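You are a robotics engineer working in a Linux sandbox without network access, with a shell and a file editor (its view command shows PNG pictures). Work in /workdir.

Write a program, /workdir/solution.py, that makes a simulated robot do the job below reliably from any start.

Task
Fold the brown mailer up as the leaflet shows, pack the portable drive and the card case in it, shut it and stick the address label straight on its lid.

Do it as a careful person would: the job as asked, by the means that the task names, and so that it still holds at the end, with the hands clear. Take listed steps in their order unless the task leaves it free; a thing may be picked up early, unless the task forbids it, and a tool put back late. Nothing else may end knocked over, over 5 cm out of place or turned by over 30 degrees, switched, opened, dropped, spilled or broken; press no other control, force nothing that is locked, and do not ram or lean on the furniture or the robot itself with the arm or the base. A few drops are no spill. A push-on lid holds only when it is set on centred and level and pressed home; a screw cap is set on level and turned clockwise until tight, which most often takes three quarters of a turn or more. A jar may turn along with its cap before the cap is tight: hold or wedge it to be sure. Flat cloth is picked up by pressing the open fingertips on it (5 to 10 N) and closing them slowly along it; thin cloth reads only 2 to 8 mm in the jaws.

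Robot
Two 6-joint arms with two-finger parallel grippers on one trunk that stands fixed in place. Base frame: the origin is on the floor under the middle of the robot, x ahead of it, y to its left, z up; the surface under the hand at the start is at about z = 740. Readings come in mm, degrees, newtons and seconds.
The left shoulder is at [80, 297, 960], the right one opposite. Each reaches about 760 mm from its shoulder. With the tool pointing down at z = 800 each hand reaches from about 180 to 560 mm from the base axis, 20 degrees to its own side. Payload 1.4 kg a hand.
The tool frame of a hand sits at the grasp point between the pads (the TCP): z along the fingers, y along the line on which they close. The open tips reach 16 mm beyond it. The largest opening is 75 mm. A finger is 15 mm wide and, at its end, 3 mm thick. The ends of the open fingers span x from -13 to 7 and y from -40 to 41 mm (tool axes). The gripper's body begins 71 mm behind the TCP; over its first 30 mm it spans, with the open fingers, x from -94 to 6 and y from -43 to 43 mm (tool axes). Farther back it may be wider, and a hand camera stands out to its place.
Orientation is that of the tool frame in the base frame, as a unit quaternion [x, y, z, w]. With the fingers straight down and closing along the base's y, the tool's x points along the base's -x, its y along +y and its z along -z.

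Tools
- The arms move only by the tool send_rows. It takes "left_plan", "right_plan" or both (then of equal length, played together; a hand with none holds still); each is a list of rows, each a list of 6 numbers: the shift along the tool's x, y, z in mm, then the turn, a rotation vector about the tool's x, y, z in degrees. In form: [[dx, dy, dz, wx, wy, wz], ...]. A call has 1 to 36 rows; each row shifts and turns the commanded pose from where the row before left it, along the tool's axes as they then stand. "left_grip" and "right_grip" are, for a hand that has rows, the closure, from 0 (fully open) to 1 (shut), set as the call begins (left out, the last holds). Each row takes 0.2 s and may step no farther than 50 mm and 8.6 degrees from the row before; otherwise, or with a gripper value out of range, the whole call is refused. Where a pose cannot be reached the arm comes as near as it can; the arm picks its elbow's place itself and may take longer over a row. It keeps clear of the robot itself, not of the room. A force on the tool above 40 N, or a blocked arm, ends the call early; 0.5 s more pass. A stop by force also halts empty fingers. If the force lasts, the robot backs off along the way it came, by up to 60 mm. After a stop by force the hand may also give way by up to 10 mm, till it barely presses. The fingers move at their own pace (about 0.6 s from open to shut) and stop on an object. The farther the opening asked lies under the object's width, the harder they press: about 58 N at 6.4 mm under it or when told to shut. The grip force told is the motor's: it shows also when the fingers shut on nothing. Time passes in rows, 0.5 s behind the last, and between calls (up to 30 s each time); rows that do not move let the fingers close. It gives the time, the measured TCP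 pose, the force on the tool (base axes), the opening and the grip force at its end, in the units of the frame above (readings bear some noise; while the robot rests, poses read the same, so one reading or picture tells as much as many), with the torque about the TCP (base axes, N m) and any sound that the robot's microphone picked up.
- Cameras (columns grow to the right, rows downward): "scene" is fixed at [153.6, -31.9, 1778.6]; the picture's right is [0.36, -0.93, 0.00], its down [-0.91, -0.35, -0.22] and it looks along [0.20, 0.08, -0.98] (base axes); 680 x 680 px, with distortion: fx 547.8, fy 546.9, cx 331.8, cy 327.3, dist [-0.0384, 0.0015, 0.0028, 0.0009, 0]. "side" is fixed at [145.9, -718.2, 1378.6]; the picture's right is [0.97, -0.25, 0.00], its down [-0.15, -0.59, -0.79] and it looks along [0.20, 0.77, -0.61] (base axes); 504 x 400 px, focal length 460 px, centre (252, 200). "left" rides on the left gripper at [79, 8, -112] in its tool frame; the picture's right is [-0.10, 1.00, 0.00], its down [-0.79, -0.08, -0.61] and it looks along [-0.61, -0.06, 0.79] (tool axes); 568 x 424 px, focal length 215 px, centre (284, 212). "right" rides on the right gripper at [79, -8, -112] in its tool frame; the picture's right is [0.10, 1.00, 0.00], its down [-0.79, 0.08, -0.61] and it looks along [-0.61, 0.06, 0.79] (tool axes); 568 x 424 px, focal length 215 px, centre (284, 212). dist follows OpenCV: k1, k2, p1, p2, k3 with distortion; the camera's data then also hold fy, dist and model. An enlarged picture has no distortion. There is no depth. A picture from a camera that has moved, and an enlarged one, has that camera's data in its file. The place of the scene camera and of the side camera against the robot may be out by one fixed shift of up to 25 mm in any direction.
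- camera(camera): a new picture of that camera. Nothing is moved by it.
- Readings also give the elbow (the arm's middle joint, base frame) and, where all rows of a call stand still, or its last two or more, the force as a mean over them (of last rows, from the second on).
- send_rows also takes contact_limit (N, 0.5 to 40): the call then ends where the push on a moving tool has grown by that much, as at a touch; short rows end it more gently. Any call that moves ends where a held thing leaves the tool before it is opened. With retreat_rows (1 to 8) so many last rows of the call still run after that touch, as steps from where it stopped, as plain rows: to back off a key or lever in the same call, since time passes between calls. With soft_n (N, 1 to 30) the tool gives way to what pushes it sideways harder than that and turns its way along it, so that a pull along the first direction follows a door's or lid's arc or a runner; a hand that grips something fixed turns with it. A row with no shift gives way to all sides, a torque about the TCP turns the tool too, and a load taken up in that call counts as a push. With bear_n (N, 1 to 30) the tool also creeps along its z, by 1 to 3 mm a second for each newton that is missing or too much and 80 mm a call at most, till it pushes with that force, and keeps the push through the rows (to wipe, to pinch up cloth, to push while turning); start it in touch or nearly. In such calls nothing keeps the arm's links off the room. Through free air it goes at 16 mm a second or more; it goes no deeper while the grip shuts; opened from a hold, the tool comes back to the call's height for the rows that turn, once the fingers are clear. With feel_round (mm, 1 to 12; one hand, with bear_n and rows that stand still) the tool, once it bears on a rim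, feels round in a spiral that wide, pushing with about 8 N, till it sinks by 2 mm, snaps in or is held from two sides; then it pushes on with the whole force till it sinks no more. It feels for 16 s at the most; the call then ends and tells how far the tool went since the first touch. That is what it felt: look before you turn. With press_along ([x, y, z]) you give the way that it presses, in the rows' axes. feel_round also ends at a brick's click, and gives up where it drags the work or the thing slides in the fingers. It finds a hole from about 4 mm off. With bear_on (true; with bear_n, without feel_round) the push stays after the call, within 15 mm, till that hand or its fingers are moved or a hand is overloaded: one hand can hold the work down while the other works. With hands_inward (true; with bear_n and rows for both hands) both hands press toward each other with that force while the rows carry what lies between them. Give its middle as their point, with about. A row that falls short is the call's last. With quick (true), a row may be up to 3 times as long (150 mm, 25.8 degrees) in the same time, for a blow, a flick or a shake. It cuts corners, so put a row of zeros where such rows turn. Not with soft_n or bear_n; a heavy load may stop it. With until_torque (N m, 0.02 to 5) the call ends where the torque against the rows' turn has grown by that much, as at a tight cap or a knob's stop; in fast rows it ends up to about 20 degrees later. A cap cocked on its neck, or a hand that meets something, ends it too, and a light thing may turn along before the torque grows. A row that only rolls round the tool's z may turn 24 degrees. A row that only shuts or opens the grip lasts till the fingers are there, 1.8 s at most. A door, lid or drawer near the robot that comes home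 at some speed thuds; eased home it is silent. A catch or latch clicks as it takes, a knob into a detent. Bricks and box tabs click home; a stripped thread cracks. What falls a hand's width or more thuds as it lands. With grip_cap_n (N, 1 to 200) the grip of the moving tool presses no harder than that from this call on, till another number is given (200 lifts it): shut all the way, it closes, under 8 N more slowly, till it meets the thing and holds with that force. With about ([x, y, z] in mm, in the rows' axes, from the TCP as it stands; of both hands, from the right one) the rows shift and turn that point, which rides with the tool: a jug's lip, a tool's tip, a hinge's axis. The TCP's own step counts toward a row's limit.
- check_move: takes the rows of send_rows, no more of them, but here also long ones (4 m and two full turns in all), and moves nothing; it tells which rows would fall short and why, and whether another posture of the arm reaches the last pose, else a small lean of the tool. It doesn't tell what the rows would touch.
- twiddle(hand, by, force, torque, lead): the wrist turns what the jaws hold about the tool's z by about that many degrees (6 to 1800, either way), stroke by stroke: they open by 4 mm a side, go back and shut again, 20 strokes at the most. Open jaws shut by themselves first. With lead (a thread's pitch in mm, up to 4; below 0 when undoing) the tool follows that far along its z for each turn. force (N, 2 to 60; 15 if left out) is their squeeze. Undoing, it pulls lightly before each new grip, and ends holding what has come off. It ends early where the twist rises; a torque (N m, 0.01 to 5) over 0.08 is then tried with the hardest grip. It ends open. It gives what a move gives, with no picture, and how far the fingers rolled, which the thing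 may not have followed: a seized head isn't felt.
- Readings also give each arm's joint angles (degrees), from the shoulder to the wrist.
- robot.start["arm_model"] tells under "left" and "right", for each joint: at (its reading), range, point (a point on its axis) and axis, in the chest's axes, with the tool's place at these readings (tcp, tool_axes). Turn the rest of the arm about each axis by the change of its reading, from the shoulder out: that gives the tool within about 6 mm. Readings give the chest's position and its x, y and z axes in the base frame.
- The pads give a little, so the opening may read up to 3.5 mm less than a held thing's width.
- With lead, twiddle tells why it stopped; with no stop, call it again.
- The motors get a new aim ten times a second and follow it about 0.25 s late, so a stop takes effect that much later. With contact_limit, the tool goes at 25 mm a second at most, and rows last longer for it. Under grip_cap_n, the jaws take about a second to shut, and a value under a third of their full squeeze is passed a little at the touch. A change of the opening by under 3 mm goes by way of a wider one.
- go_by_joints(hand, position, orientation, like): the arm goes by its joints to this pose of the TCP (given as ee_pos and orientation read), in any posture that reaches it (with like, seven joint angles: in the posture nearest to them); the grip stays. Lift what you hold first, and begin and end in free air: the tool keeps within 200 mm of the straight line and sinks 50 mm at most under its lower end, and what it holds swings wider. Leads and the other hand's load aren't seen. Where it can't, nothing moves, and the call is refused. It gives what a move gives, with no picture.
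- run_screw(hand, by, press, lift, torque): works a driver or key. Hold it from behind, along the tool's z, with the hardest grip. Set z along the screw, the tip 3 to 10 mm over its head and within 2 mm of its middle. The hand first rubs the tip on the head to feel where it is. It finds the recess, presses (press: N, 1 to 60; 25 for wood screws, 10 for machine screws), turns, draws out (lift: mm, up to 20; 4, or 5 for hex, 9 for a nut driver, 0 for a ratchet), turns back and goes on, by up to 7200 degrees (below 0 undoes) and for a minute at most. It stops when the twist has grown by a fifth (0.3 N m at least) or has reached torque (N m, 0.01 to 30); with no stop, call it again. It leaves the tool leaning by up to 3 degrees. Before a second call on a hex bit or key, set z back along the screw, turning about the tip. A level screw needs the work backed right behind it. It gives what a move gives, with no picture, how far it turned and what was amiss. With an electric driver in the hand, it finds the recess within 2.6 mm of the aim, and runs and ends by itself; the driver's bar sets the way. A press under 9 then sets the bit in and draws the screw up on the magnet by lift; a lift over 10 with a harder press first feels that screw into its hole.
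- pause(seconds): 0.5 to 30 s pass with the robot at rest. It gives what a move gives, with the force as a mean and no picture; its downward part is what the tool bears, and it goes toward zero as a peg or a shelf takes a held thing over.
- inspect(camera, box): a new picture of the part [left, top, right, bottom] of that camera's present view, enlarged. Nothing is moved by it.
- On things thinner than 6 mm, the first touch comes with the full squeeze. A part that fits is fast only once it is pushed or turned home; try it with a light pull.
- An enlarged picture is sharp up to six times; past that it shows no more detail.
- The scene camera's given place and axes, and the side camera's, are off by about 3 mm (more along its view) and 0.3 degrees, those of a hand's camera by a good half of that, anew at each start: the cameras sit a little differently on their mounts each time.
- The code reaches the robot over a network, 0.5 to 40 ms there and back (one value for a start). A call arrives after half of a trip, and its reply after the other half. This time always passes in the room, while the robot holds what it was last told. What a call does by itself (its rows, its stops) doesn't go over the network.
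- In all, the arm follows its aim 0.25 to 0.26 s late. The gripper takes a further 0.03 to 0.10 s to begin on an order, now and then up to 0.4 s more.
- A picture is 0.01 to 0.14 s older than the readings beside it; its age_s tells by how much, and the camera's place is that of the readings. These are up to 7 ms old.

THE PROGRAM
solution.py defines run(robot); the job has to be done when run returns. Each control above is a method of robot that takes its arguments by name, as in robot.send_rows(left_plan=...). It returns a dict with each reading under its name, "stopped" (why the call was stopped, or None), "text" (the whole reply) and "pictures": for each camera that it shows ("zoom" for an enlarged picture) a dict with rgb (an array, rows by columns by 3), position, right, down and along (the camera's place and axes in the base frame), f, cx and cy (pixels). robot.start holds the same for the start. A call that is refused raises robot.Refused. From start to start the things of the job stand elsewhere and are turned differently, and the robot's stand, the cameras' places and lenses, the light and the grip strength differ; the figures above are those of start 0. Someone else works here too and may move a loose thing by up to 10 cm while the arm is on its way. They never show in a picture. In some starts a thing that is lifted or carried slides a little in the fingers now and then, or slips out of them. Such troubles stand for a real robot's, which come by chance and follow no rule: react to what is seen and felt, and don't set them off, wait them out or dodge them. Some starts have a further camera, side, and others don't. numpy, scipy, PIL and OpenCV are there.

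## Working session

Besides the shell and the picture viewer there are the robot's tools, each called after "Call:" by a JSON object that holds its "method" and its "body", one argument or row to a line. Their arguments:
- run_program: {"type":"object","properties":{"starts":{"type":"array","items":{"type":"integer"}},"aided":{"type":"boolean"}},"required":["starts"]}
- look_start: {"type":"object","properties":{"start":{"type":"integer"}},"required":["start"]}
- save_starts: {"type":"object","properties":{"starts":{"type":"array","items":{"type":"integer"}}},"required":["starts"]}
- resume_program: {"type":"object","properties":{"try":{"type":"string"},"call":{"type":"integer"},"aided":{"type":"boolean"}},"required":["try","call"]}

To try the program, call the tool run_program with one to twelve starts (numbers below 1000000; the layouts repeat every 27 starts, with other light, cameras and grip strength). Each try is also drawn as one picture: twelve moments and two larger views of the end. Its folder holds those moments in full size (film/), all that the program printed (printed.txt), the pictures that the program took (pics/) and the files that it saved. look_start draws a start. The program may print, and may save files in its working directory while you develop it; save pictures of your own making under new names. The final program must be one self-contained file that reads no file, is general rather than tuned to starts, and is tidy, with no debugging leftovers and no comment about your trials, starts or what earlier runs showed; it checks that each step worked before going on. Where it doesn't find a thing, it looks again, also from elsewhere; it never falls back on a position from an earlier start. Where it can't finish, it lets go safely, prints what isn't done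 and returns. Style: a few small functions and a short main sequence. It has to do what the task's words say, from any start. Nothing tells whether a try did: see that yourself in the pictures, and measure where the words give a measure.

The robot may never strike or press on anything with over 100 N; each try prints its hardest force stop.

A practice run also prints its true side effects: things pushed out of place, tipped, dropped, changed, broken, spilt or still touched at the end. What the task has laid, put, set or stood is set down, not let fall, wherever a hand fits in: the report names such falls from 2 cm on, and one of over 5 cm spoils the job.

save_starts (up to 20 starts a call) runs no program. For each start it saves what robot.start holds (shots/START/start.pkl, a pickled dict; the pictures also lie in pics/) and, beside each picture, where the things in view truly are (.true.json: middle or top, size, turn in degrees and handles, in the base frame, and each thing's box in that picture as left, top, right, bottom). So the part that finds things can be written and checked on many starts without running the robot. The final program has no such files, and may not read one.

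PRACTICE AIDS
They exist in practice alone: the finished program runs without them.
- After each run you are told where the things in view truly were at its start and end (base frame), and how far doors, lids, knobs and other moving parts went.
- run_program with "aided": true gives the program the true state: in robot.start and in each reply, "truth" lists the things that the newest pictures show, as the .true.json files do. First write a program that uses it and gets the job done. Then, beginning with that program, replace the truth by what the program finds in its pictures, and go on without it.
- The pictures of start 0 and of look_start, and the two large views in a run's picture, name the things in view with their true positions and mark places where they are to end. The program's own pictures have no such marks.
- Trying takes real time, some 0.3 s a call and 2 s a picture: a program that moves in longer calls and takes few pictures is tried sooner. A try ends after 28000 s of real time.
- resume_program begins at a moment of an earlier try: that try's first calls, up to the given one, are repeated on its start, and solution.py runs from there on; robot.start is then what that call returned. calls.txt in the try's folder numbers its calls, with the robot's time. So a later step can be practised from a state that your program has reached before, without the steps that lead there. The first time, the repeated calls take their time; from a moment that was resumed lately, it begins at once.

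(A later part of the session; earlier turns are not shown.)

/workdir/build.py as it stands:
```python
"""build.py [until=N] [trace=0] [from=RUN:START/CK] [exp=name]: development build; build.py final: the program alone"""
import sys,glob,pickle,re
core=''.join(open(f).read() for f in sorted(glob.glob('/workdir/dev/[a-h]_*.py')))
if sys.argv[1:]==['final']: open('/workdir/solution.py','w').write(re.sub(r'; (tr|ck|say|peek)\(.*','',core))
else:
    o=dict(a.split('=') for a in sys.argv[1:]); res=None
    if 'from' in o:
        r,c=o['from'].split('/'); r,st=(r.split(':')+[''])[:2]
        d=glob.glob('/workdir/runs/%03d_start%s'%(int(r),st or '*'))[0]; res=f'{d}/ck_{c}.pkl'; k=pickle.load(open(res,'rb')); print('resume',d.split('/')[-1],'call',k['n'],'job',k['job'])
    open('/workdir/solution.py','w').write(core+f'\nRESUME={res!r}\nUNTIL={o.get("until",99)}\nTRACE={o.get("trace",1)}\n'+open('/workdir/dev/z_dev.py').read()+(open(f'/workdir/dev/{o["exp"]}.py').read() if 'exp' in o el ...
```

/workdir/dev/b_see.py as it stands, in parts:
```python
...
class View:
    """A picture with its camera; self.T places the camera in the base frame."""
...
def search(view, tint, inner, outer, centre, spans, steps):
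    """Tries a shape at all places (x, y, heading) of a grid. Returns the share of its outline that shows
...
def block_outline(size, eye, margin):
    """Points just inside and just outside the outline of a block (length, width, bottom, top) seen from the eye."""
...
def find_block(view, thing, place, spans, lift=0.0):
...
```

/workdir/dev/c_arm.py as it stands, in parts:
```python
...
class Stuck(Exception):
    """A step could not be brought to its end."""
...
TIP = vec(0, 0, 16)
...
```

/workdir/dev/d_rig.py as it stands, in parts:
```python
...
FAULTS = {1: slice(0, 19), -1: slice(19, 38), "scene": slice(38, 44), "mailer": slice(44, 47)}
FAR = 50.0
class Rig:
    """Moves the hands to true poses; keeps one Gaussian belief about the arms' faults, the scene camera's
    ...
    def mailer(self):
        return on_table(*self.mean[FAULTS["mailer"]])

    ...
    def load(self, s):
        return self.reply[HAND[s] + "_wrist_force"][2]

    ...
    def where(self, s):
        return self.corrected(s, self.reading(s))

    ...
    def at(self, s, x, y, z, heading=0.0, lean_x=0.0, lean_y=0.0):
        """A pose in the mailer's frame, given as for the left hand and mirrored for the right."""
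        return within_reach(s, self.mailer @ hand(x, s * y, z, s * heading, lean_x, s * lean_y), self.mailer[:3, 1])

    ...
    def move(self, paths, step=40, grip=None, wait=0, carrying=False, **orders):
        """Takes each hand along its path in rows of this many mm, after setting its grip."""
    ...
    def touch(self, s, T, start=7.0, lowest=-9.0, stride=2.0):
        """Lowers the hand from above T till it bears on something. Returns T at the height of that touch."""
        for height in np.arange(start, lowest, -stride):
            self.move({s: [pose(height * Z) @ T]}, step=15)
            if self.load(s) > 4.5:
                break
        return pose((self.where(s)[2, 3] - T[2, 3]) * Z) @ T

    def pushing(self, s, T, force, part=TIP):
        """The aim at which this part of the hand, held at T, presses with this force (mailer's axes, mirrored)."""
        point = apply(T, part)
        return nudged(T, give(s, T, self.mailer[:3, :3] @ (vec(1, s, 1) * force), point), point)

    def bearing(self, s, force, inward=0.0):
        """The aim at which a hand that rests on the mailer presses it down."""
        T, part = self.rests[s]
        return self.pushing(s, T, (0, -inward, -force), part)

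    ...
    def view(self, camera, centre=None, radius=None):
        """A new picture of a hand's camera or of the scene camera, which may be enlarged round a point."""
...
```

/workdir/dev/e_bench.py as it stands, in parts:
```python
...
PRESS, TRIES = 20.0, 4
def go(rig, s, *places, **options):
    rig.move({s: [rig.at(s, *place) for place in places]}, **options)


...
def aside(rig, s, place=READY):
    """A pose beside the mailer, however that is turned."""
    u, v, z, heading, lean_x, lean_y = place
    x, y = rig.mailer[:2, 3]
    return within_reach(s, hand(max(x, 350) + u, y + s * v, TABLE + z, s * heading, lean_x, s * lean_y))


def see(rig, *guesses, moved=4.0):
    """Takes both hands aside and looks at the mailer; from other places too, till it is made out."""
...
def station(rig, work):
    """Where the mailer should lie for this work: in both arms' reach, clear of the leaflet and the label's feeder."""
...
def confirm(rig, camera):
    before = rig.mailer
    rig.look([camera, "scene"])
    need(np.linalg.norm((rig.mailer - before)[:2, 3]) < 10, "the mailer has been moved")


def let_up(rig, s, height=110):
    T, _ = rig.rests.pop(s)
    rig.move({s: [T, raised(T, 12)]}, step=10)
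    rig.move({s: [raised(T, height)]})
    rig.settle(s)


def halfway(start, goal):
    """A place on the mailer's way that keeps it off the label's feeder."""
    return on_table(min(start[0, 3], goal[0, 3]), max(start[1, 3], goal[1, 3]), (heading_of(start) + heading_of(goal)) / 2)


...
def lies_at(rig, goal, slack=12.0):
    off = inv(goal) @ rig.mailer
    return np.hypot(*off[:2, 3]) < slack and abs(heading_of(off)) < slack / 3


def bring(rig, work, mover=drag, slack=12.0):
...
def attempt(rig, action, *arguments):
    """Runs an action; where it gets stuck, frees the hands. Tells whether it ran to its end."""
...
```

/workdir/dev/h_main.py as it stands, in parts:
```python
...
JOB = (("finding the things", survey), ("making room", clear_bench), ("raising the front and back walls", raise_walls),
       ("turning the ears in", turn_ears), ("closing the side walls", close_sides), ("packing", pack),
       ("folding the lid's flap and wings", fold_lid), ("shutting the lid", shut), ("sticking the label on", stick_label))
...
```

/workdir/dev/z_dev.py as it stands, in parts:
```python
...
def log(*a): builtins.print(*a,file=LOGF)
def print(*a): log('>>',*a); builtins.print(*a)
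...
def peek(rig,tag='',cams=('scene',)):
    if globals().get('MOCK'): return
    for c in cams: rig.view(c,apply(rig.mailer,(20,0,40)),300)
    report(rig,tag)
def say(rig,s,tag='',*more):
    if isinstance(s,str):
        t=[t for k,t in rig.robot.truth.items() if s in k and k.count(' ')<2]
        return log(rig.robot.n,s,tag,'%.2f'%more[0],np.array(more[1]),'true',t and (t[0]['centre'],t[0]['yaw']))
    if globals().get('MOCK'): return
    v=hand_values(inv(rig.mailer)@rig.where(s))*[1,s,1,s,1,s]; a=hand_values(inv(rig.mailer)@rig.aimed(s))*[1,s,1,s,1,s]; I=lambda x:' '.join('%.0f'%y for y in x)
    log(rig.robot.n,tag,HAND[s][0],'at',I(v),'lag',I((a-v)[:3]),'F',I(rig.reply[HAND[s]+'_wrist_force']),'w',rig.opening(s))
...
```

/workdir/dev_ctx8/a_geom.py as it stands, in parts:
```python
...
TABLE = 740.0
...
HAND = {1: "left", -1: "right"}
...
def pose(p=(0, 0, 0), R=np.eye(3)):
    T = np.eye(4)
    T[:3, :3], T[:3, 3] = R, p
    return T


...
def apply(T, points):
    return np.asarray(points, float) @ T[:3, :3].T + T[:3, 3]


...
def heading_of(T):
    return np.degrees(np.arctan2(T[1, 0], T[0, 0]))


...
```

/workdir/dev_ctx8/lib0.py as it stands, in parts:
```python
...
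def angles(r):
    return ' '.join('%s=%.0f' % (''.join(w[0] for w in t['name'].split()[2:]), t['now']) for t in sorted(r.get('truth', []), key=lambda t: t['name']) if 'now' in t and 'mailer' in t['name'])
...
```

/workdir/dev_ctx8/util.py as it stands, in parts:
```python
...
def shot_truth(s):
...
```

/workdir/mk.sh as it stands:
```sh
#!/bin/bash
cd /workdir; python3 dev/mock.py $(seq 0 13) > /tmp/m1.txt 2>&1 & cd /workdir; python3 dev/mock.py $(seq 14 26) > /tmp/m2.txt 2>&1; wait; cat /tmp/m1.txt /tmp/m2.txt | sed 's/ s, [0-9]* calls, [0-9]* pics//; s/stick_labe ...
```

View /workdir/m.png

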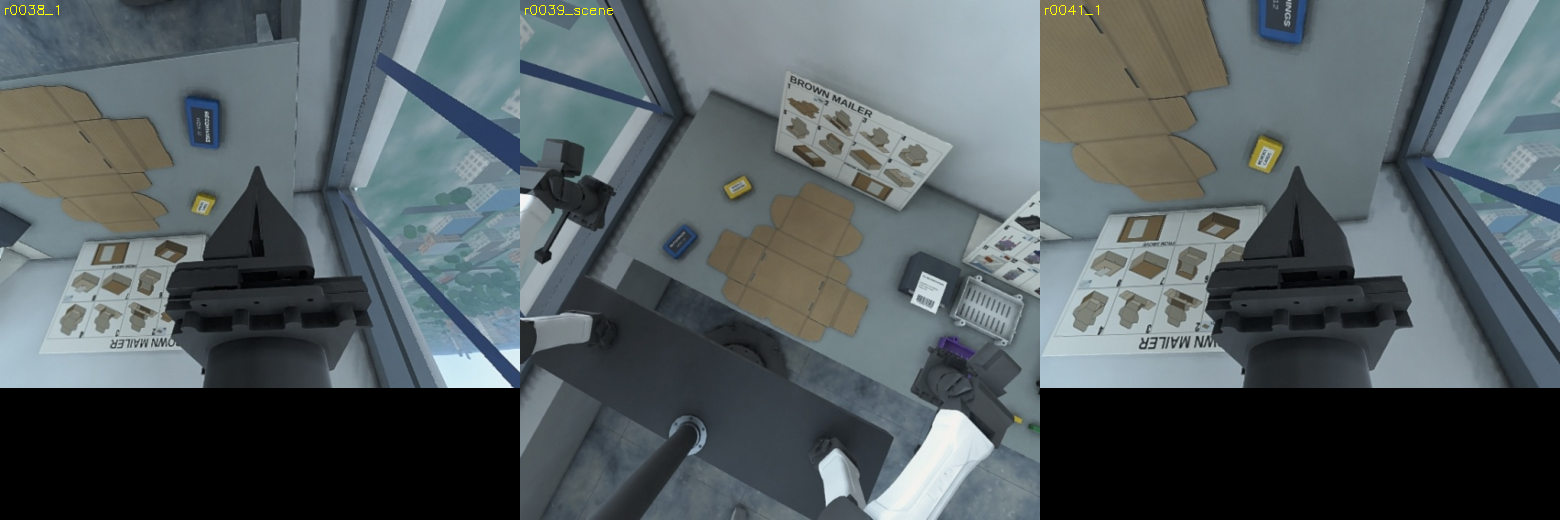

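```bash
cd /workdir; cat > ed.py <<'E'
class F:
    def __init__(s,n): s.p='/workdir/dev/'+n+'.py'; s.s=open(s.p).read()
    def rep(s,a,b,n=1):
        assert a in s.s,a
        assert n==0 or s.s.count(a)==n,(s.s.count(a),a)
        s.s=s.s.replace(a,b); open(s.p,'w').write(s.s); return s
    def span(s,a,b,new):
        i=s.s.index(a); j=s.s.index(b,i+1) if b else len(s.s); s.s=s.s[:i]+new+s.s[j:]; open(s.p,'w').write(s.s); return s
E
python3 - <<'E'
from ed import F
b=F('b_see')
b.rep('''        share, place = search(view, tint, *block_outline(flat, eye, margin), place, spans, steps)
''','''        blur = 2 * np.linalg.norm(eye) / view.f[0]
        share, place = search(view, tint, *block_outline(flat, eye, max(margin, blur)), place, spans, steps)
''')
F('c_arm').rep('''def need(condition, reason):
    if not condition:
        raise Stuck(reason)
''','''class Beaten(Exception):
    """A step has failed again and again."""


def need(condition, reason, failure=Stuck):
    if not condition:
        raise failure(reason)
''')
e=F('e_bench')
e.span('def hold_down(','def confirm(','''def plant(rig, s, x, y, *lean, grip=1.0, force=PRESS):
    """Presses the fingertips on the card."""
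    go(rig, s, (x, y, 110, *lean), (x, y, 25, *lean), grip=grip, grip_cap_n=200)
    rig.rests[s] = rig.touch(s, rig.at(s, x, y, 3, *lean)), TIP
    rig.move({s: [rig.bearing(s, force)]}, step=12)


def hold_down(rig, s, *place, **options):
    plant(rig, s, *place, **options)
    confirm(rig, -s)


''')
e.span('def drag(rig','def lies_at','''def turnable(rig):
    return all(rig.angles["outer", s] < 15 for s in HAND)


def drag(rig, goal):
    """Slides the mailer along under the fingertips, which cling to it better than the table does.
    Turning it takes both hands, on the side flaps."""
    ahead = np.clip(370 - min(rig.mailer[0, 3], goal[0, 3]), 0, 100) * (rig.angles["back"] < 10)
    spots = {s: (ahead, 140, -90, 0, 21) for s in HAND} if turnable(rig) else {1: (-5, 0, 0, -30, 0)}
    for s, spot in spots.items():
        plant(rig, s, *spot, force=10)
    levels = {s: apply(rig.rests[s][0], TIP)[2] - TABLE for s in spots}
    for place in (halfway(rig.mailer, goal), goal):
        rig.mean[FAULTS["mailer"]] = *place[:2, 3], heading_of(place)
        paths = {s: [aside(rig, s)] * 2 for s in HAND}
        for s, (x, y, *lean) in spots.items():
            old, new = rig.rests[s][0], rig.at(s, x, y, levels[s], *lean)
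            way = (apply(new, TIP) - apply(old, TIP)) @ place[:3, :3] * (1, s, 0)
            force = 4 * way / max(np.linalg.norm(way), 5) - 10 * Z
            paths[s], rig.rests[s] = [rig.pushing(s, T, force) for T in (old, new)], (new, TIP)
        rig.move(paths, step=10); say(rig, 1, 'dragged'); say(rig, -1, 'dragged')
    rig.rests.update({s: (rig.where(s), TIP) for s in spots})
    rig.move({s: [rig.bearing(s, 5)] for s in spots}, step=8)
    for s in spots:
        let_up(rig, s)


''')
e.span('def bring(','def withdraw','''def bring(rig, work, mover=drag, slack=12.0):
    for tries_left in range(TRIES, -1, -1):
        goal = station(rig, work)
        if mover is drag and not turnable(rig):
            goal = pose(goal[:3, 3], rig.mailer[:3, :3])
        if lies_at(rig, goal, slack if tries_left else 2 * slack):
            return
        need(tries_left, "the mailer cannot be slid to where there is room", Beaten)
        attempt(rig, mover, goal)
        see(rig, moved=FAR)


''')
F('f_fold').rep('''f"a crease of the mailer ({name}) springs back")''','''f"a crease of the mailer, {name}, springs back", Beaten)''')
F('h_main').span('def run(robot)',None,'''def run(robot):
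    rig = Rig(robot)
    for i, (_, step) in enumerate(JOB):
        try:
            step(rig)
        except (Stuck, Beaten) as reason:
            withdraw(rig)
            print(f"Stopped, as {reason}. Not done:", ", ".join(what for what, _ in JOB[i:]))
            return
''')
z=F('z_dev')
z.rep("'right joints allow','truth')","'right joints allow','truth','stops so far')")
z.rep('''        if not attempt(rig,step): print('Not done:',what,'call',rig.robot.n); return
''','''        try: step(rig)
        except (Stuck,Beaten) as reason: peek(rig,'end'); print('Not done:',what,reason,'call',rig.robot.n,'real %.0f'%(time.time()-T0)); return
''')
z.rep('''JOBI=0
def run''','''JOBI=0; FAILS=[0]
_withdraw=withdraw
def withdraw(rig):
    FAILS[0]+=1
    if FAILS[0]>MAXFAIL and not globals().get('MOCK'): raise Beaten('dev: too many failures')
    _withdraw(rig)
def run''')
E
sed -i 's/\\nTRACE=/\\nMAXFAIL={o.get("fails",3)}\\nTRACE=/' build.py; python3 build.py until=4;  ./mk.sh | grep -B1 -v "^start" | grep -v "^--"
```

```text
start 4: 494 ['c 570,268 c32', 'd 670,328 c20'] [[367, -42, 0], [408, -24, 0], [400, 110, 0]]
    blank: leaflet 0
start 5: 499 ['c 570,212 c34', 'd 560,272 c10'] [[328, -100, 0], [408, -25, 0], [400, 21, 0]]
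    bring/drag: feederr 2
start 11: 477 ['d 580,262 c28', 'c 560,332 c17'] [[385, -48, 0], [408, -25, 0]]
    blank: leaflet 1
start 12: 479 ['c 570,217 c32', 'd 670,277 c20'] [[385, -93, 0], [408, -25, 0]]
    drag/plant: feederr 0; bring/drag: feederr 0
start 17: 507 ['c 570,214 c32', 'd 670,274 c20', 'd 670,274 c20'] [[367, -96, 0], [408, -25, 0], [400, 22, 0]]
    blank: leaflet 0
start 18: 497 ['d 580,259 c28', 'c 560,329 c17'] [[328, -51, 0], [408, 34, 0], [400, 164, 0]]
    blank: feeder 3
start 22: 489 ['c 570,226 c32', 'd 560,296 c13', 'd 560,296 c13'] [[322, -84, 0], [408, -25, 0]]
    blank: leaflet 6
```

```bash
cd /workdir; sed -i 's/(ahead, 140, -90, 0, 21)/(ahead, 140, -90, 0, 15)/' dev/e_bench.py; cat > t3.py <<'E'
import glob
for f in sorted(glob.glob('/workdir/dev/[a-c]_*.py'))+['/workdir/dev/util.py']: exec(open(f).read())
res={}
for s in range(0,40):
    T,seen=shot_truth(s); st=pickle.load(open(f'shots/{s}/start.pkl','rb')); v=View(st['pictures']['scene'])
    for th,n,pl,sp in (('drive','portable drive',(430,230,0),(300,280,90)),('card case','card case',(430,230,0),(300,280,90)),('label','address label',(470,-400,0),(230,220,48))):
        sh,p=find_block(v,th,pl,sp); ok=np.hypot(*(p[:2]-seen[n]['centre'][:2]))<35
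        res.setdefault((th,ok),[]).append(round(float(sh),2))
for k in sorted(res): print(k,sorted(res[k]))
E
python3 t3.py; python3 build.py until=4
```

```text
('card case', np.False_) [-0.36, -0.25, -0.15, 0.0, 0.0, 0.0]
('card case', np.True_) [-0.06, 0.08, 0.21, 0.44, 0.45, 0.55, 0.58, 0.61, 0.63, 0.68, 0.75, 0.76, 0.77, 0.77, 0.78, 0.78, 0.79, 0.81, 0.81, 0.82, 0.85, 0.85, 0.86, 0.86, 0.87, 0.87, 0.87, 0.88, 0.88, 0.88, 0.88, 0.88, 0.89, 0.9]
('drive', np.False_) [-0.11, -0.08, -0.06, -0.06, -0.01, 0.01, 0.01, 0.03, 0.04, 0.04, 0.05, 0.07, 0.19, 0.27]
('drive', np.True_) [0.12, 0.15, 0.3, 0.35, 0.36, 0.36, 0.4, 0.45, 0.49, 0.52, 0.53, 0.54, 0.65, 0.85, 0.86, 0.88, 0.89, 0.89, 0.9, 0.91, 0.91, 0.92, 0.92, 0.93, 0.93, 0.93]
('label', np.False_) [0.13, 0.16]
('label', np.True_) [0.15, 0.58, 0.61, 0.68, 0.69, 0.7, 0.72, 0.73, 0.76, 0.76, 0.77, 0.77, 0.77, 0.78, 0.79, 0.79, 0.79, 0.79, 0.8, 0.8, 0.8, 0.8, 0.81, 0.82, 0.84, 0.84, 0.84, 0.84, 0.84, 0.85, 0.86, 0.86, 0.86, 0.87, 0.87, 0.87, 0.89, 0.89]
```

```bash
cd /workdir; python3 - <<'E'
from ed import F
F('e_bench').rep('if share > (0.4 if thing in ("mailer", "leaflet") else 0.55):','if share > FOUND:').rep("PRESS, TRIES = 20.0, 4","PRESS, TRIES, FOUND = 20.0, 4, 0.45").rep("if share < 0.5:","if share < FOUND:")
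F('g_lid').rep("share > 0.45","share > FOUND").rep("share > 0.5","share > FOUND",2)
E
python3 build.py until=4 fails=2; python3 dev/mock.py 12; rm -rf runs/077_start*/pics runs/077_start*/look*.pkl
```

```text
start 12: 479 s, 234 calls, 80 pics ['c 570,217 c32', 'd 670,277 c20'] [[385, -93, 0], [408, -25, 0]]
```

Call:
{"method": "run_program", "body": {
  "starts": [10,0,7,12,9,14],
  "aided": true
}}

```text
start 10: the program ran to its end; ended at 676 s after 455 calls; force stops 0; side effects: none; picture: runs/078_start10/film.png
truly, at the start (base frame, mm): brown mailer middle [397.0, -44.0, 741.0], turned -90.0 degrees; portable drive middle [362.0, 283.0, 749.0], turned -15.0 degrees; brown mailer inside top [401.0, -44.0, 743.0], turned -90.0 degrees; card case middle [584.0, 210.0, 748.0], turned 147.0 degrees; address label middle [527.0, -394.0, 815.0], turned -88.0 degrees; brown mailer right front ear middle [304.0, -166.0, 741.0], turned to -0.0 degrees (shut 90.0, open 0.0); brown mailer front wall middle [304.0, -44.0, 741.0], turned to 0.0 degrees (shut 90.0, open 0.0); brown mailer right outer wall middle [396.0, -174.0, 741.0], turned to 0.0 degrees (shut 90.0, open 0.0); brown mailer right wall top middle [396.0, -209.0, 741.0], turned to 0.0 degrees (shut 90.0, open 0.0); brown mailer right inner wall middle [395.0, -243.0, 741.0], turned to 0.0 degrees (shut 90.0, open 0.0); brown mailer right back ear middle [488.0, -167.0, 741.0], turned to 0.0 degrees (shut 90.0, open 0.0); brown mailer back wall middle [490.0, -45.0, 741.0], turned to -0.0 degrees (shut 90.0, open 0.0); brown mailer left front ear middle [306.0, 79.0, 741.0], turned to -0.0 degrees (shut 90.0, open 0.0); brown mailer left outer wall middle [397.0, 86.0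, 741.0], turned to 0.0 degrees (shut 90.0, open 0.0); brown mailer left wall top middle [397.0, 121.0, 741.0], turned to 0.0 degrees (shut 90.0, open 0.0); brown mailer right lid wing middle [581.0, -156.0, 741.0], turned to 0.0 degrees (shut 90.0, open 0.0)
truly, at the end (base frame, mm): brown mailer middle [397.0, -31.0, 741.0], turned -86.0 degrees; portable drive middle [579.0, 352.0, 749.0], turned 0.0 degrees; brown mailer inside top [401.0, -31.0, 743.0], turned -86.0 degrees; card case middle [642.0, 281.0, 748.0], turned 180.0 degrees; address label middle [527.0, -394.0, 815.0], turned -88.0 degrees; brown mailer left lid wing middle [464.0, 85.0, 857.0], turned to -0.7 degrees (shut 90.0, open 0.0); brown mailer left inner wall middle [381.0, 167.0, 742.0], turned to -0.1 degrees (shut 90.0, open 0.0); brown mailer right inner wall middle [412.0, -230.0, 741.0], turned to 0.2 degrees (shut 90.0, open 0.0); brown mailer right lid wing middle [481.0, -135.0, 857.0], turned to 0.1 degrees (shut 90.0, open 0.0); brown mailer left wall top middle [384.0, 133.0, 742.0], turned to 0.2 degrees (shut 90.0, open 0.0); brown mailer right wall top middle [410.0, -195.0, 742.0], turned to -0.2 degrees (shut 90.0, open 0.0); brown mailer left back ear middle [462.0, 97.0, 768.0], turned to 0.0 degrees (shut 90.0, open 0.0); brown mailer right outer wall middle [407.0, -161.0, 742.0], turned to 0.0 degrees (shut 90.0, open 0.0); brown mailer left outer wall middle [387.0, 99.0, 742.0], turned to 0.2 degrees (shut 90.0, open 0.0); brown mailer right front ear middle [318.0, -160.0, 754.0], turned to 0.9 degrees (shut 90.0, open 0.0); brown mailer right back ear middle [482.0, -147.0, 768.0], turned to -0.5 degrees (shut 90.0, open 0.0)
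truly, parts that move: brown mailer right front ear turns from 90 (shut) to 0 (open) degrees: -0 at the start, -0 to 1.4 on the way, 0.9 at the end; brown mailer front wall turns from 90 (shut) to 0 (open) degrees: 0 at the start, 0 to 55.1 on the way, 24.2 at the end; brown mailer right outer wall turns from 90 (shut) to 0 (open) degrees: 0 at the start, -2.2 to 0.8 on the way, 0 at the end; brown mailer right wall top turns from 90 (shut) to 0 (open) degrees: 0 at the start, -0.3 to 0.5 on the way, -0.2 at the end; brown mailer right inner wall turns from 90 (shut) to 0 (open) degrees: 0 at the start, 0 to 1.1 on the way, 0.2 at the end; brown mailer right back ear turns from 90 (shut) to 0 (open) degrees: 0 at the start, -0.5 to 0.4 on the way, -0.5 at the end; brown mailer back wall turns from 90 (shut) to 0 (open) degrees: -0 at the start, -0.1 to 90.6 on the way, 57.8 at the end; brown mailer left front ear turns from 90 (shut) to 0 (open) degrees: -0 at the start, -0 to -0 on the way, -0 at the end
set_aside: stopped in row 15 (left hand): the held thing left the tool; the commanded pose is now the measured one
Not done: raising the front and back walls a crease of the mailer, back, springs back call 455 real 1118

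start 0: the program ran to its end; ended at 500 s after 358 calls; force stops 0; side effects: none; picture: runs/078_start0/film.png
truly, at the start (base frame, mm): brown mailer middle [272.0, 53.0, 741.0], turned -111.0 degrees; portable drive middle [406.0, 312.0, 749.0], turned -96.0 degrees; brown mailer inside top [276.0, 51.0, 743.0], turned -111.0 degrees; card case middle [206.0, 290.0, 748.0], turned -143.0 degrees; address label middle [452.0, -295.0, 815.0], turned -113.0 degrees; brown mailer right back ear middle [314.0, -94.0, 741.0], turned to 0.0 degrees (shut 90.0, open 0.0); brown mailer left inner wall middle [343.0, 239.0, 741.0], turned to 0.0 degrees (shut 90.0, open 0.0); brown mailer left wall top middle [331.0, 207.0, 741.0], turned to 0.0 degrees (shut 90.0, open 0.0); brown mailer left outer wall middle [319.0, 174.0, 741.0], turned to 0.0 degrees (shut 90.0, open 0.0); brown mailer right lid wing middle [406.0, -117.0, 741.0], turned to 0.0 degrees (shut 90.0, open 0.0); brown mailer left front ear middle [230.0, 200.0, 741.0], turned to -0.0 degrees (shut 90.0, open 0.0); brown mailer right outer wall middle [226.0, -69.0, 741.0], turned to 0.0 degrees (shut 90.0, open 0.0); brown mailer back wall middle [359.0, 19.0, 741.0], turned to -0.0 degrees (shut 90.0, open 0.0); brown mailer right wall top middle [213.0, -101.0, 741.0], turned to 0.0 degrees (shut 90.0, open 0.0); brown mailer lid middle [445.0, -13.0, 741.0], turned to -0.0 degrees (shut 90.0, open 0.0); brown mailer right inner wall middle [201.0, -133.0, 741.0], turned to 0.0 degrees (shut 90.0, open 0.0)
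truly, at the end (base frame, mm): brown mailer middle [498.0, -6.0, 741.0], turned -116.0 degrees; portable drive middle [578.0, 288.0, 749.0], turned 180.0 degrees; brown mailer inside top [501.0, -8.0, 743.0], turned -116.0 degrees; card case middle [573.0, 372.0, 748.0], turned 180.0 degrees; address label middle [452.0, -295.0, 815.0], turned -113.0 degrees; brown mailer right lid wing middle [520.0, -140.0, 864.0], turned to 0.1 degrees (shut 90.0, open 0.0); label feeder middle [487.0, -310.0, 777.0], turned -113.0 degrees; brown mailer right inner wall middle [411.0, -186.0, 742.0], turned to 0.4 degrees (shut 90.0, open 0.0); brown mailer right wall top middle [426.0, -155.0, 742.0], turned to -0.0 degrees (shut 90.0, open 0.0); brown mailer right back ear middle [506.0, -146.0, 771.0], turned to -1.1 degrees (shut 90.0, open 0.0); brown mailer right outer wall middle [441.0, -123.0, 742.0], turned to 0.0 degrees (shut 90.0, open 0.0); brown mailer right front ear middle [366.0, -78.0, 756.0], turned to 0.8 degrees (shut 90.0, open 0.0); brown mailer tuck flap middle [573.0, -43.0, 950.0], turned to 0.1 degrees (shut 90.0, open 0.0); brown mailer left front ear middle [472.0, 142.0, 756.0], turned to -0.0 degrees (shut 90.0, open 0.0); brown mailer lid middle [568.0, -40.0, 863.0], turned to 9.3 degrees (shut 90.0, open 0.0); brown mailer left inner wall middle [584.0, 173.0, 742.0], turned to 0.1 degrees (shut 90.0, open 0.0)
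truly, parts that move: brown mailer right back ear turns from 90 (shut) to 0 (open) degrees: 0 at the start, -9.3 to 0.1 on the way, -1.1 at the end; brown mailer left inner wall turns from 90 (shut) to 0 (open) degrees: 0 at the start, 0 to 0.1 on the way, 0.1 at the end; brown mailer left wall top turns from 90 (shut) to 0 (open) degrees: 0 at the start, 0 to 0.3 on the way, 0.3 at the end; brown mailer left outer wall turns from 90 (shut) to 0 (open) degrees: 0 at the start, 0 to 1 on the way, 0.7 at the end; brown mailer right lid wing turns from 90 (shut) to 0 (open) degrees: 0 at the start, 0 to 0.2 on the way, 0.1 at the end; brown mailer left front ear turns from 90 (shut) to 0 (open) degrees: -0 at the start, -0 to -0 on the way, -0 at the end; brown mailer right outer wall turns from 90 (shut) to 0 (open) degrees: 0 at the start, -4.1 to 0.8 on the way, 0 at the end; brown mailer back wall turns from 90 (shut) to 0 (open) degrees: -0 at the start, -0.1 to 96.5 on the way, 77.5 at the end
Not done: raising the front and back walls the mailer cannot be made out call 358 real 846

start 7: the program ran to its end; ended at 371 s after 293 calls; force stops 0; side effects: none; picture: runs/078_start7/film.png
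truly, at the start (base frame, mm): brown mailer middle [273.0, -30.0, 741.0], turned -56.0 degrees; portable drive middle [301.0, 253.0, 749.0], turned -35.0 degrees; brown mailer inside top [277.0, -28.0, 743.0], turned -56.0 degrees; card case middle [461.0, 330.0, 748.0], turned -52.0 degrees; address label middle [419.0, -412.0, 815.0], turned -104.0 degrees; brown mailer left lid wing middle [367.0, 165.0, 741.0], turned to 0.0 degrees (shut 90.0, open 0.0); brown mailer right outer wall middle [345.0, -138.0, 741.0], turned to 0.0 degrees (shut 90.0, open 0.0); brown mailer right wall top middle [364.0, -167.0, 741.0], turned to 0.0 degrees (shut 90.0, open 0.0); brown mailer left back ear middle [282.0, 123.0, 741.0], turned to 0.0 degrees (shut 90.0, open 0.0); brown mailer right back ear middle [417.0, -81.0, 741.0], turned to 0.0 degrees (shut 90.0, open 0.0); brown mailer right front ear middle [265.0, -183.0, 741.0], turned to -0.0 degrees (shut 90.0, open 0.0); brown mailer back wall middle [351.0, 22.0, 741.0], turned to -0.0 degrees (shut 90.0, open 0.0); brown mailer right inner wall middle [383.0, -196.0, 741.0], turned to 0.0 degrees (shut 90.0, open 0.0); brown mailer front wall middle [196.0, -81.0, 741.0], turned to 0.0 degrees (shut 90.0, open 0.0); brown mailer lid middle [427.0, 72.0, 741.0], turned to -0.0 degrees (shut 90.0, open 0.0); brown mailer tuck flap middle [500.0, 121.0, 741.0], turned to -0.0 degrees (shut 90.0, open 0.0)
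truly, at the end (base frame, mm): brown mailer middle [280.0, -36.0, 741.0], turned -84.0 degrees; portable drive middle [575.0, 329.0, 749.0], turned -1.0 degrees; brown mailer inside top [284.0, -36.0, 743.0], turned -84.0 degrees; card case middle [578.0, 262.0, 748.0], turned 0.0 degrees; address label middle [419.0, -412.0, 815.0], turned -104.0 degrees; brown mailer left lid wing middle [420.0, 88.0, 824.0], turned to 7.9 degrees (shut 90.0, open 0.0); brown mailer right inner wall middle [300.0, -235.0, 743.0], turned to -0.0 degrees (shut 90.0, open 0.0); brown mailer left back ear middle [354.0, 94.0, 758.0], turned to 0.1 degrees (shut 90.0, open 0.0); brown mailer right wall top middle [296.0, -201.0, 742.0], turned to -0.0 degrees (shut 90.0, open 0.0); brown mailer left inner wall middle [260.0, 162.0, 742.0], turned to -0.0 degrees (shut 90.0, open 0.0); brown mailer left wall top middle [264.0, 128.0, 742.0], turned to 0.0 degrees (shut 90.0, open 0.0); brown mailer right back ear middle [378.0, -150.0, 759.0], turned to 1.2 degrees (shut 90.0, open 0.0); brown mailer right outer wall middle [293.0, -166.0, 742.0], turned to 0.8 degrees (shut 90.0, open 0.0); brown mailer right lid wing middle [444.0, -131.0, 822.0], turned to 0.2 degrees (shut 90.0, open 0.0); brown mailer left outer wall middle [267.0, 93.0, 742.0], turned to 0.0 degrees (shut 90.0, open 0.0); brown mailer right front ear middle [203.0, -167.0, 753.0], turned to 0.8 degrees (shut 90.0, open 0.0)
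truly, parts that move: brown mailer left lid wing turns from 90 (shut) to 0 (open) degrees: 0 at the start, -6.9 to 45.5 on the way, 7.9 at the end; brown mailer right outer wall turns from 90 (shut) to 0 (open) degrees: 0 at the start, 0 to 0.8 on the way, 0.8 at the end; brown mailer right wall top turns from 90 (shut) to 0 (open) degrees: 0 at the start, 0 to 0 on the way, -0 at the end; brown mailer left back ear turns from 90 (shut) to 0 (open) degrees: 0 at the start, -0.2 to 0.1 on the way, 0.1 at the end; brown mailer right back ear turns from 90 (shut) to 0 (open) degrees: 0 at the start, -0.2 to 1.2 on the way, 1.2 at the end; brown mailer right front ear turns from 90 (shut) to 0 (open) degrees: -0 at the start, -0 to 0.8 on the way, 0.8 at the end; brown mailer back wall turns from 90 (shut) to 0 (open) degrees: -0 at the start, -0.2 to 75.8 on the way, 33.2 at the end; brown mailer right inner wall turns from 90 (shut) to 0 (open) degrees: 0 at the start, 0 to 0 on the way, -0 at the end
set_aside: stopped in row 9 (left hand): the held thing left the tool; the commanded pose is now the measured one
Not done: raising the front and back walls a crease of the mailer, back, springs back call 293 real 711

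start 12: the program ran to its end; ended at 1004 s after 631 calls; force stops 0; side effects: none; picture: runs/078_start12/film.png
truly, at the start (base frame, mm): brown mailer middle [381.0, -165.0, 741.0], turned -65.0 degrees; portable drive middle [399.0, 198.0, 749.0], turned -52.0 degrees; brown mailer inside top [384.0, -163.0, 743.0], turned -65.0 degrees; card case middle [540.0, 107.0, 748.0], turned -118.0 degrees; address label middle [569.0, -391.0, 815.0], turned -92.0 degrees; brown mailer front wall middle [297.0, -204.0, 741.0], turned to 0.0 degrees (shut 90.0, open 0.0); brown mailer right front ear middle [350.0, -315.0, 741.0], turned to -0.0 degrees (shut 90.0, open 0.0); brown mailer right outer wall middle [436.0, -282.0, 741.0], turned to 0.0 degrees (shut 90.0, open 0.0); brown mailer left inner wall middle [296.0, 15.0, 741.0], turned to 0.0 degrees (shut 90.0, open 0.0); brown mailer left front ear middle [246.0, -93.0, 741.0], turned to -0.0 degrees (shut 90.0, open 0.0); brown mailer left wall top middle [311.0, -16.0, 741.0], turned to 0.0 degrees (shut 90.0, open 0.0); brown mailer right wall top middle [451.0, -314.0, 741.0], turned to 0.0 degrees (shut 90.0, open 0.0); brown mailer back wall middle [465.0, -125.0, 741.0], turned to -0.0 degrees (shut 90.0, open 0.0); brown mailer left outer wall middle [325.0, -47.0, 741.0], turned to 0.0 degrees (shut 90.0, open 0.0); brown mailer right back ear middle [516.0, -237.0, 741.0], turned to 0.0 degrees (shut 90.0, open 0.0); brown mailer right inner wall middle [465.0, -345.0, 741.0], turned to 0.0 degrees (shut 90.0, open 0.0)
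truly, at the end (base frame, mm): brown mailer middle [406.0, -24.0, 742.0], turned -91.0 degrees; portable drive middle [662.0, 272.0, 749.0], turned 0.0 degrees; brown mailer inside top [410.0, -24.0, 743.0], turned -91.0 degrees; card case middle [565.0, 211.0, 748.0], turned -180.0 degrees; address label middle [569.0, -391.0, 815.0], turned -92.0 degrees; brown mailer right inner wall middle [403.0, -223.0, 742.0], turned to 0.1 degrees (shut 90.0, open 0.0); brown mailer right lid wing middle [477.0, -136.0, 865.0], turned to 0.6 degrees (shut 90.0, open 0.0); brown mailer left inner wall middle [409.0, 175.0, 742.0], turned to 0.2 degrees (shut 90.0, open 0.0); brown mailer left lid wing middle [479.0, 85.0, 865.0], turned to 3.7 degrees (shut 90.0, open 0.0); brown mailer right wall top middle [404.0, -189.0, 742.0], turned to 0.3 degrees (shut 90.0, open 0.0); brown mailer left wall top middle [409.0, 141.0, 742.0], turned to -0.2 degrees (shut 90.0, open 0.0); brown mailer right front ear middle [366.0, -121.0, 775.0], turned to 83.9 degrees (shut 90.0, open 0.0); brown mailer left front ear middle [369.0, 75.0, 775.0], turned to 82.4 degrees (shut 90.0, open 0.0); brown mailer right outer wall middle [404.0, -154.0, 741.0], turned to 0.0 degrees (shut 90.0, open 0.0); brown mailer right back ear middle [444.0, -124.0, 776.0], turned to 80.7 degrees (shut 90.0, open 0.0); brown mailer left outer wall middle [408.0, 106.0, 742.0], turned to 0.0 degrees (shut 90.0, open 0.0)
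truly, parts that move: brown mailer front wall turns from 90 (shut) to 0 (open) degrees: 0 at the start, 0 to 146.4 on the way, 81.6 at the end; brown mailer right front ear turns from 90 (shut) to 0 (open) degrees: -0 at the start, -23.6 to 140.6 on the way, 83.9 at the end; brown mailer right outer wall turns from 90 (shut) to 0 (open) degrees: 0 at the start, -2.1 to 0.8 on the way, 0 at the end; brown mailer left inner wall turns from 90 (shut) to 0 (open) degrees: 0 at the start, 0 to 1 on the way, 0.2 at the end; brown mailer left front ear turns from 90 (shut) to 0 (open) degrees: -0 at the start, -23.6 to 138.5 on the way, 82.4 at the end; brown mailer left wall top turns from 90 (shut) to 0 (open) degrees: 0 at the start, -0.2 to 1.2 on the way, -0.2 at the end; brown mailer right wall top turns from 90 (shut) to 0 (open) degrees: 0 at the start, -0.4 to 0.6 on the way, 0.3 at the end; brown mailer back wall turns from 90 (shut) to 0 (open) degrees: -0 at the start, -0.1 to 95.9 on the way, 80.8 at the end
done: calls 631 t=1004 real 1283 cpu 57

start 9: the program ran to its end; ended at 1069 s after 845 calls; force stops 0; side effects: none; picture: runs/078_start9/film.png
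truly, at the start (base frame, mm): brown mailer middle [392.0, 158.0, 741.0], turned -116.0 degrees; portable drive middle [354.0, 428.0, 749.0], turned -162.0 degrees; brown mailer inside top [396.0, 157.0, 743.0], turned -116.0 degrees; card case middle [674.0, 297.0, 748.0], turned -25.0 degrees; address label middle [420.0, -326.0, 815.0], turned -66.0 degrees; brown mailer right inner wall middle [306.0, -21.0, 741.0], turned to 0.0 degrees (shut 90.0, open 0.0); brown mailer right wall top middle [321.0, 10.0, 741.0], turned to 0.0 degrees (shut 90.0, open 0.0); brown mailer front wall middle [309.0, 199.0, 741.0], turned to 0.0 degrees (shut 90.0, open 0.0); brown mailer left front ear middle [363.0, 308.0, 741.0], turned to -0.0 degrees (shut 90.0, open 0.0); brown mailer right outer wall middle [336.0, 41.0, 741.0], turned to 0.0 degrees (shut 90.0, open 0.0); brown mailer right front ear middle [257.0, 88.0, 741.0], turned to -0.0 degrees (shut 90.0, open 0.0); brown mailer left outer wall middle [449.0, 275.0, 741.0], turned to 0.0 degrees (shut 90.0, open 0.0); brown mailer right back ear middle [422.0, 8.0, 741.0], turned to 0.0 degrees (shut 90.0, open 0.0); brown mailer left wall top middle [464.0, 307.0, 741.0], turned to 0.0 degrees (shut 90.0, open 0.0); brown mailer left inner wall middle [479.0, 338.0, 741.0], turned to 0.0 degrees (shut 90.0, open 0.0); brown mailer back wall middle [476.0, 118.0, 741.0], turned to -0.0 degrees (shut 90.0, open 0.0)
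truly, at the end (base frame, mm): brown mailer middle [406.0, 27.0, 742.0], turned -100.0 degrees; portable drive middle [579.0, 408.0, 749.0], turned -179.0 degrees; brown mailer inside top [410.0, 26.0, 743.0], turned -100.0 degrees; card case middle [674.0, 297.0, 748.0], turned -25.0 degrees; address label middle [421.0, -326.0, 815.0], turned -66.0 degrees; brown mailer right lid wing middle [480.0, -99.0, 861.0], turned to 0.1 degrees (shut 90.0, open 0.0); brown mailer right inner wall middle [371.0, -169.0, 742.0], turned to 0.2 degrees (shut 90.0, open 0.0); brown mailer left inner wall middle [442.0, 223.0, 742.0], turned to -0.1 degrees (shut 90.0, open 0.0); brown mailer right wall top middle [377.0, -135.0, 742.0], turned to 0.5 degrees (shut 90.0, open 0.0); brown mailer right back ear middle [455.0, -106.0, 770.0], turned to -0.8 degrees (shut 90.0, open 0.0); brown mailer left wall top middle [436.0, 189.0, 742.0], turned to 0.8 degrees (shut 90.0, open 0.0); label feeder middle [455.0, -310.0, 777.0], turned -66.0 degrees; brown mailer left front ear middle [341.0, 163.0, 754.0], turned to -0.0 degrees (shut 90.0, open 0.0); brown mailer right outer wall middle [383.0, -101.0, 741.0], turned to 0.0 degrees (shut 90.0, open 0.0); brown mailer left outer wall middle [429.0, 155.0, 741.0], turned to -0.0 degrees (shut 90.0, open 0.0); brown mailer left lid wing middle [518.0, 119.0, 861.0], turned to 2.9 degrees (shut 90.0, open 0.0)
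truly, parts that move: brown mailer right inner wall turns from 90 (shut) to 0 (open) degrees: 0 at the start, 0 to 1.2 on the way, 0.2 at the end; brown mailer right wall top turns from 90 (shut) to 0 (open) degrees: 0 at the start, -0.2 to 0.9 on the way, 0.5 at the end; brown mailer front wall turns from 90 (shut) to 0 (open) degrees: 0 at the start, 0 to 55.9 on the way, 26.1 at the end; brown mailer left front ear turns from 90 (shut) to 0 (open) degrees: -0 at the start, -0 to 0.1 on the way, -0 at the end; brown mailer right outer wall turns from 90 (shut) to 0 (open) degrees: 0 at the start, -2.5 to 0.8 on the way, 0 at the end; brown mailer right front ear turns from 90 (shut) to 0 (open) degrees: -0 at the start, -0 to 1.3 on the way, 0.7 at the end; brown mailer left outer wall turns from 90 (shut) to 0 (open) degrees: 0 at the start, -0.1 to 0.7 on the way, -0 at the end; brown mailer right back ear turns from 90 (shut) to 0 (open) degrees: 0 at the start, -11.9 to 1.3 on the way, -0.8 at the end
Not done: raising the front and back walls the mailer cannot be slid to where there is room call 845 real 1446

start 14: the program ran to its end; ended at 397 s after 335 calls; force stops 0; side effects: none; picture: runs/078_start14/film.png
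truly, at the start (base frame, mm): brown mailer middle [462.0, -17.0, 741.0], turned -87.0 degrees; portable drive middle [465.0, 260.0, 749.0], turned 18.0 degrees; brown mailer inside top [466.0, -17.0, 743.0], turned -87.0 degrees; card case middle [666.0, 205.0, 748.0], turned -58.0 degrees; address label middle [607.0, -422.0, 815.0], turned -118.0 degrees; brown mailer right front ear middle [377.0, -144.0, 741.0], turned to -0.0 degrees (shut 90.0, open 0.0); brown mailer left front ear middle [364.0, 100.0, 741.0], turned to -0.0 degrees (shut 90.0, open 0.0); brown mailer left inner wall middle [451.0, 182.0, 741.0], turned to 0.0 degrees (shut 90.0, open 0.0); brown mailer left wall top middle [453.0, 148.0, 741.0], turned to 0.0 degrees (shut 90.0, open 0.0); brown mailer right outer wall middle [469.0, -147.0, 741.0], turned to 0.0 degrees (shut 90.0, open 0.0); brown mailer right wall top middle [471.0, -182.0, 741.0], turned to 0.0 degrees (shut 90.0, open 0.0); brown mailer left outer wall middle [455.0, 113.0, 741.0], turned to 0.0 degrees (shut 90.0, open 0.0); brown mailer right inner wall middle [473.0, -216.0, 741.0], turned to 0.0 degrees (shut 90.0, open 0.0); brown mailer front wall middle [369.0, -22.0, 741.0], turned to 0.0 degrees (shut 90.0, open 0.0); brown mailer left back ear middle [547.0, 110.0, 741.0], turned to 0.0 degrees (shut 90.0, open 0.0); brown mailer right back ear middle [560.0, -134.0, 741.0], turned to 0.0 degrees (shut 90.0, open 0.0)
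truly, at the end (base frame, mm): brown mailer middle [360.0, -95.0, 742.0], turned -95.0 degrees; portable drive middle [578.0, 280.0, 749.0], turned -1.0 degrees; brown mailer inside top [364.0, -95.0, 743.0], turned -95.0 degrees; card case middle [666.0, 205.0, 748.0], turned -58.0 degrees; address label middle [607.0, -422.0, 815.0], turned -118.0 degrees; brown mailer right inner wall middle [344.0, -293.0, 743.0], turned to 0.9 degrees (shut 90.0, open 0.0); brown mailer left inner wall middle [376.0, 104.0, 742.0], turned to -0.1 degrees (shut 90.0, open 0.0); brown mailer right wall top middle [346.0, -259.0, 742.0], turned to 0.8 degrees (shut 90.0, open 0.0); brown mailer left wall top middle [373.0, 69.0, 742.0], turned to 0.3 degrees (shut 90.0, open 0.0); brown mailer right outer wall middle [349.0, -225.0, 742.0], turned to 0.2 degrees (shut 90.0, open 0.0); brown mailer right back ear middle [441.0, -224.0, 742.0], turned to 0.4 degrees (shut 90.0, open 0.0); brown mailer left outer wall middle [370.0, 35.0, 742.0], turned to 0.3 degrees (shut 90.0, open 0.0); brown mailer left back ear middle [461.0, 20.0, 742.0], turned to 0.0 degrees (shut 90.0, open 0.0); brown mailer left front ear middle [278.0, 34.0, 741.0], turned to 0.4 degrees (shut 90.0, open 0.0); brown mailer right front ear middle [258.0, -210.0, 741.0], turned to 1.0 degrees (shut 90.0, open 0.0); brown mailer right lid wing middle [536.0, -220.0, 742.0], turned to 0.2 degrees (shut 90.0, open 0.0)
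truly, parts that move: brown mailer right front ear turns from 90 (shut) to 0 (open) degrees: -0 at the start, -0 to 1.3 on the way, 1 at the end; brown mailer left front ear turns from 90 (shut) to 0 (open) degrees: -0 at the start, -0 to 0.4 on the way, 0.4 at the end; brown mailer left inner wall turns from 90 (shut) to 0 (open) degrees: 0 at the start, -0.1 to 0 on the way, -0.1 at the end; brown mailer left wall top turns from 90 (shut) to 0 (open) degrees: 0 at the start, 0 to 0.5 on the way, 0.3 at the end; brown mailer right outer wall turns from 90 (shut) to 0 (open) degrees: 0 at the start, -0.5 to 1.4 on the way, 0.2 at the end; brown mailer right wall top turns from 90 (shut) to 0 (open) degrees: 0 at the start, 0 to 1.3 on the way, 0.8 at the end; brown mailer left outer wall turns from 90 (shut) to 0 (open) degrees: 0 at the start, -0.4 to 0.3 on the way, 0.3 at the end; brown mailer right inner wall turns from 90 (shut) to 0 (open) degrees: 0 at the start, 0 to 1.1 on the way, 0.9 at the end
Not done: raising the front and back walls a crease of the mailer, front, springs back call 335 real 742
```

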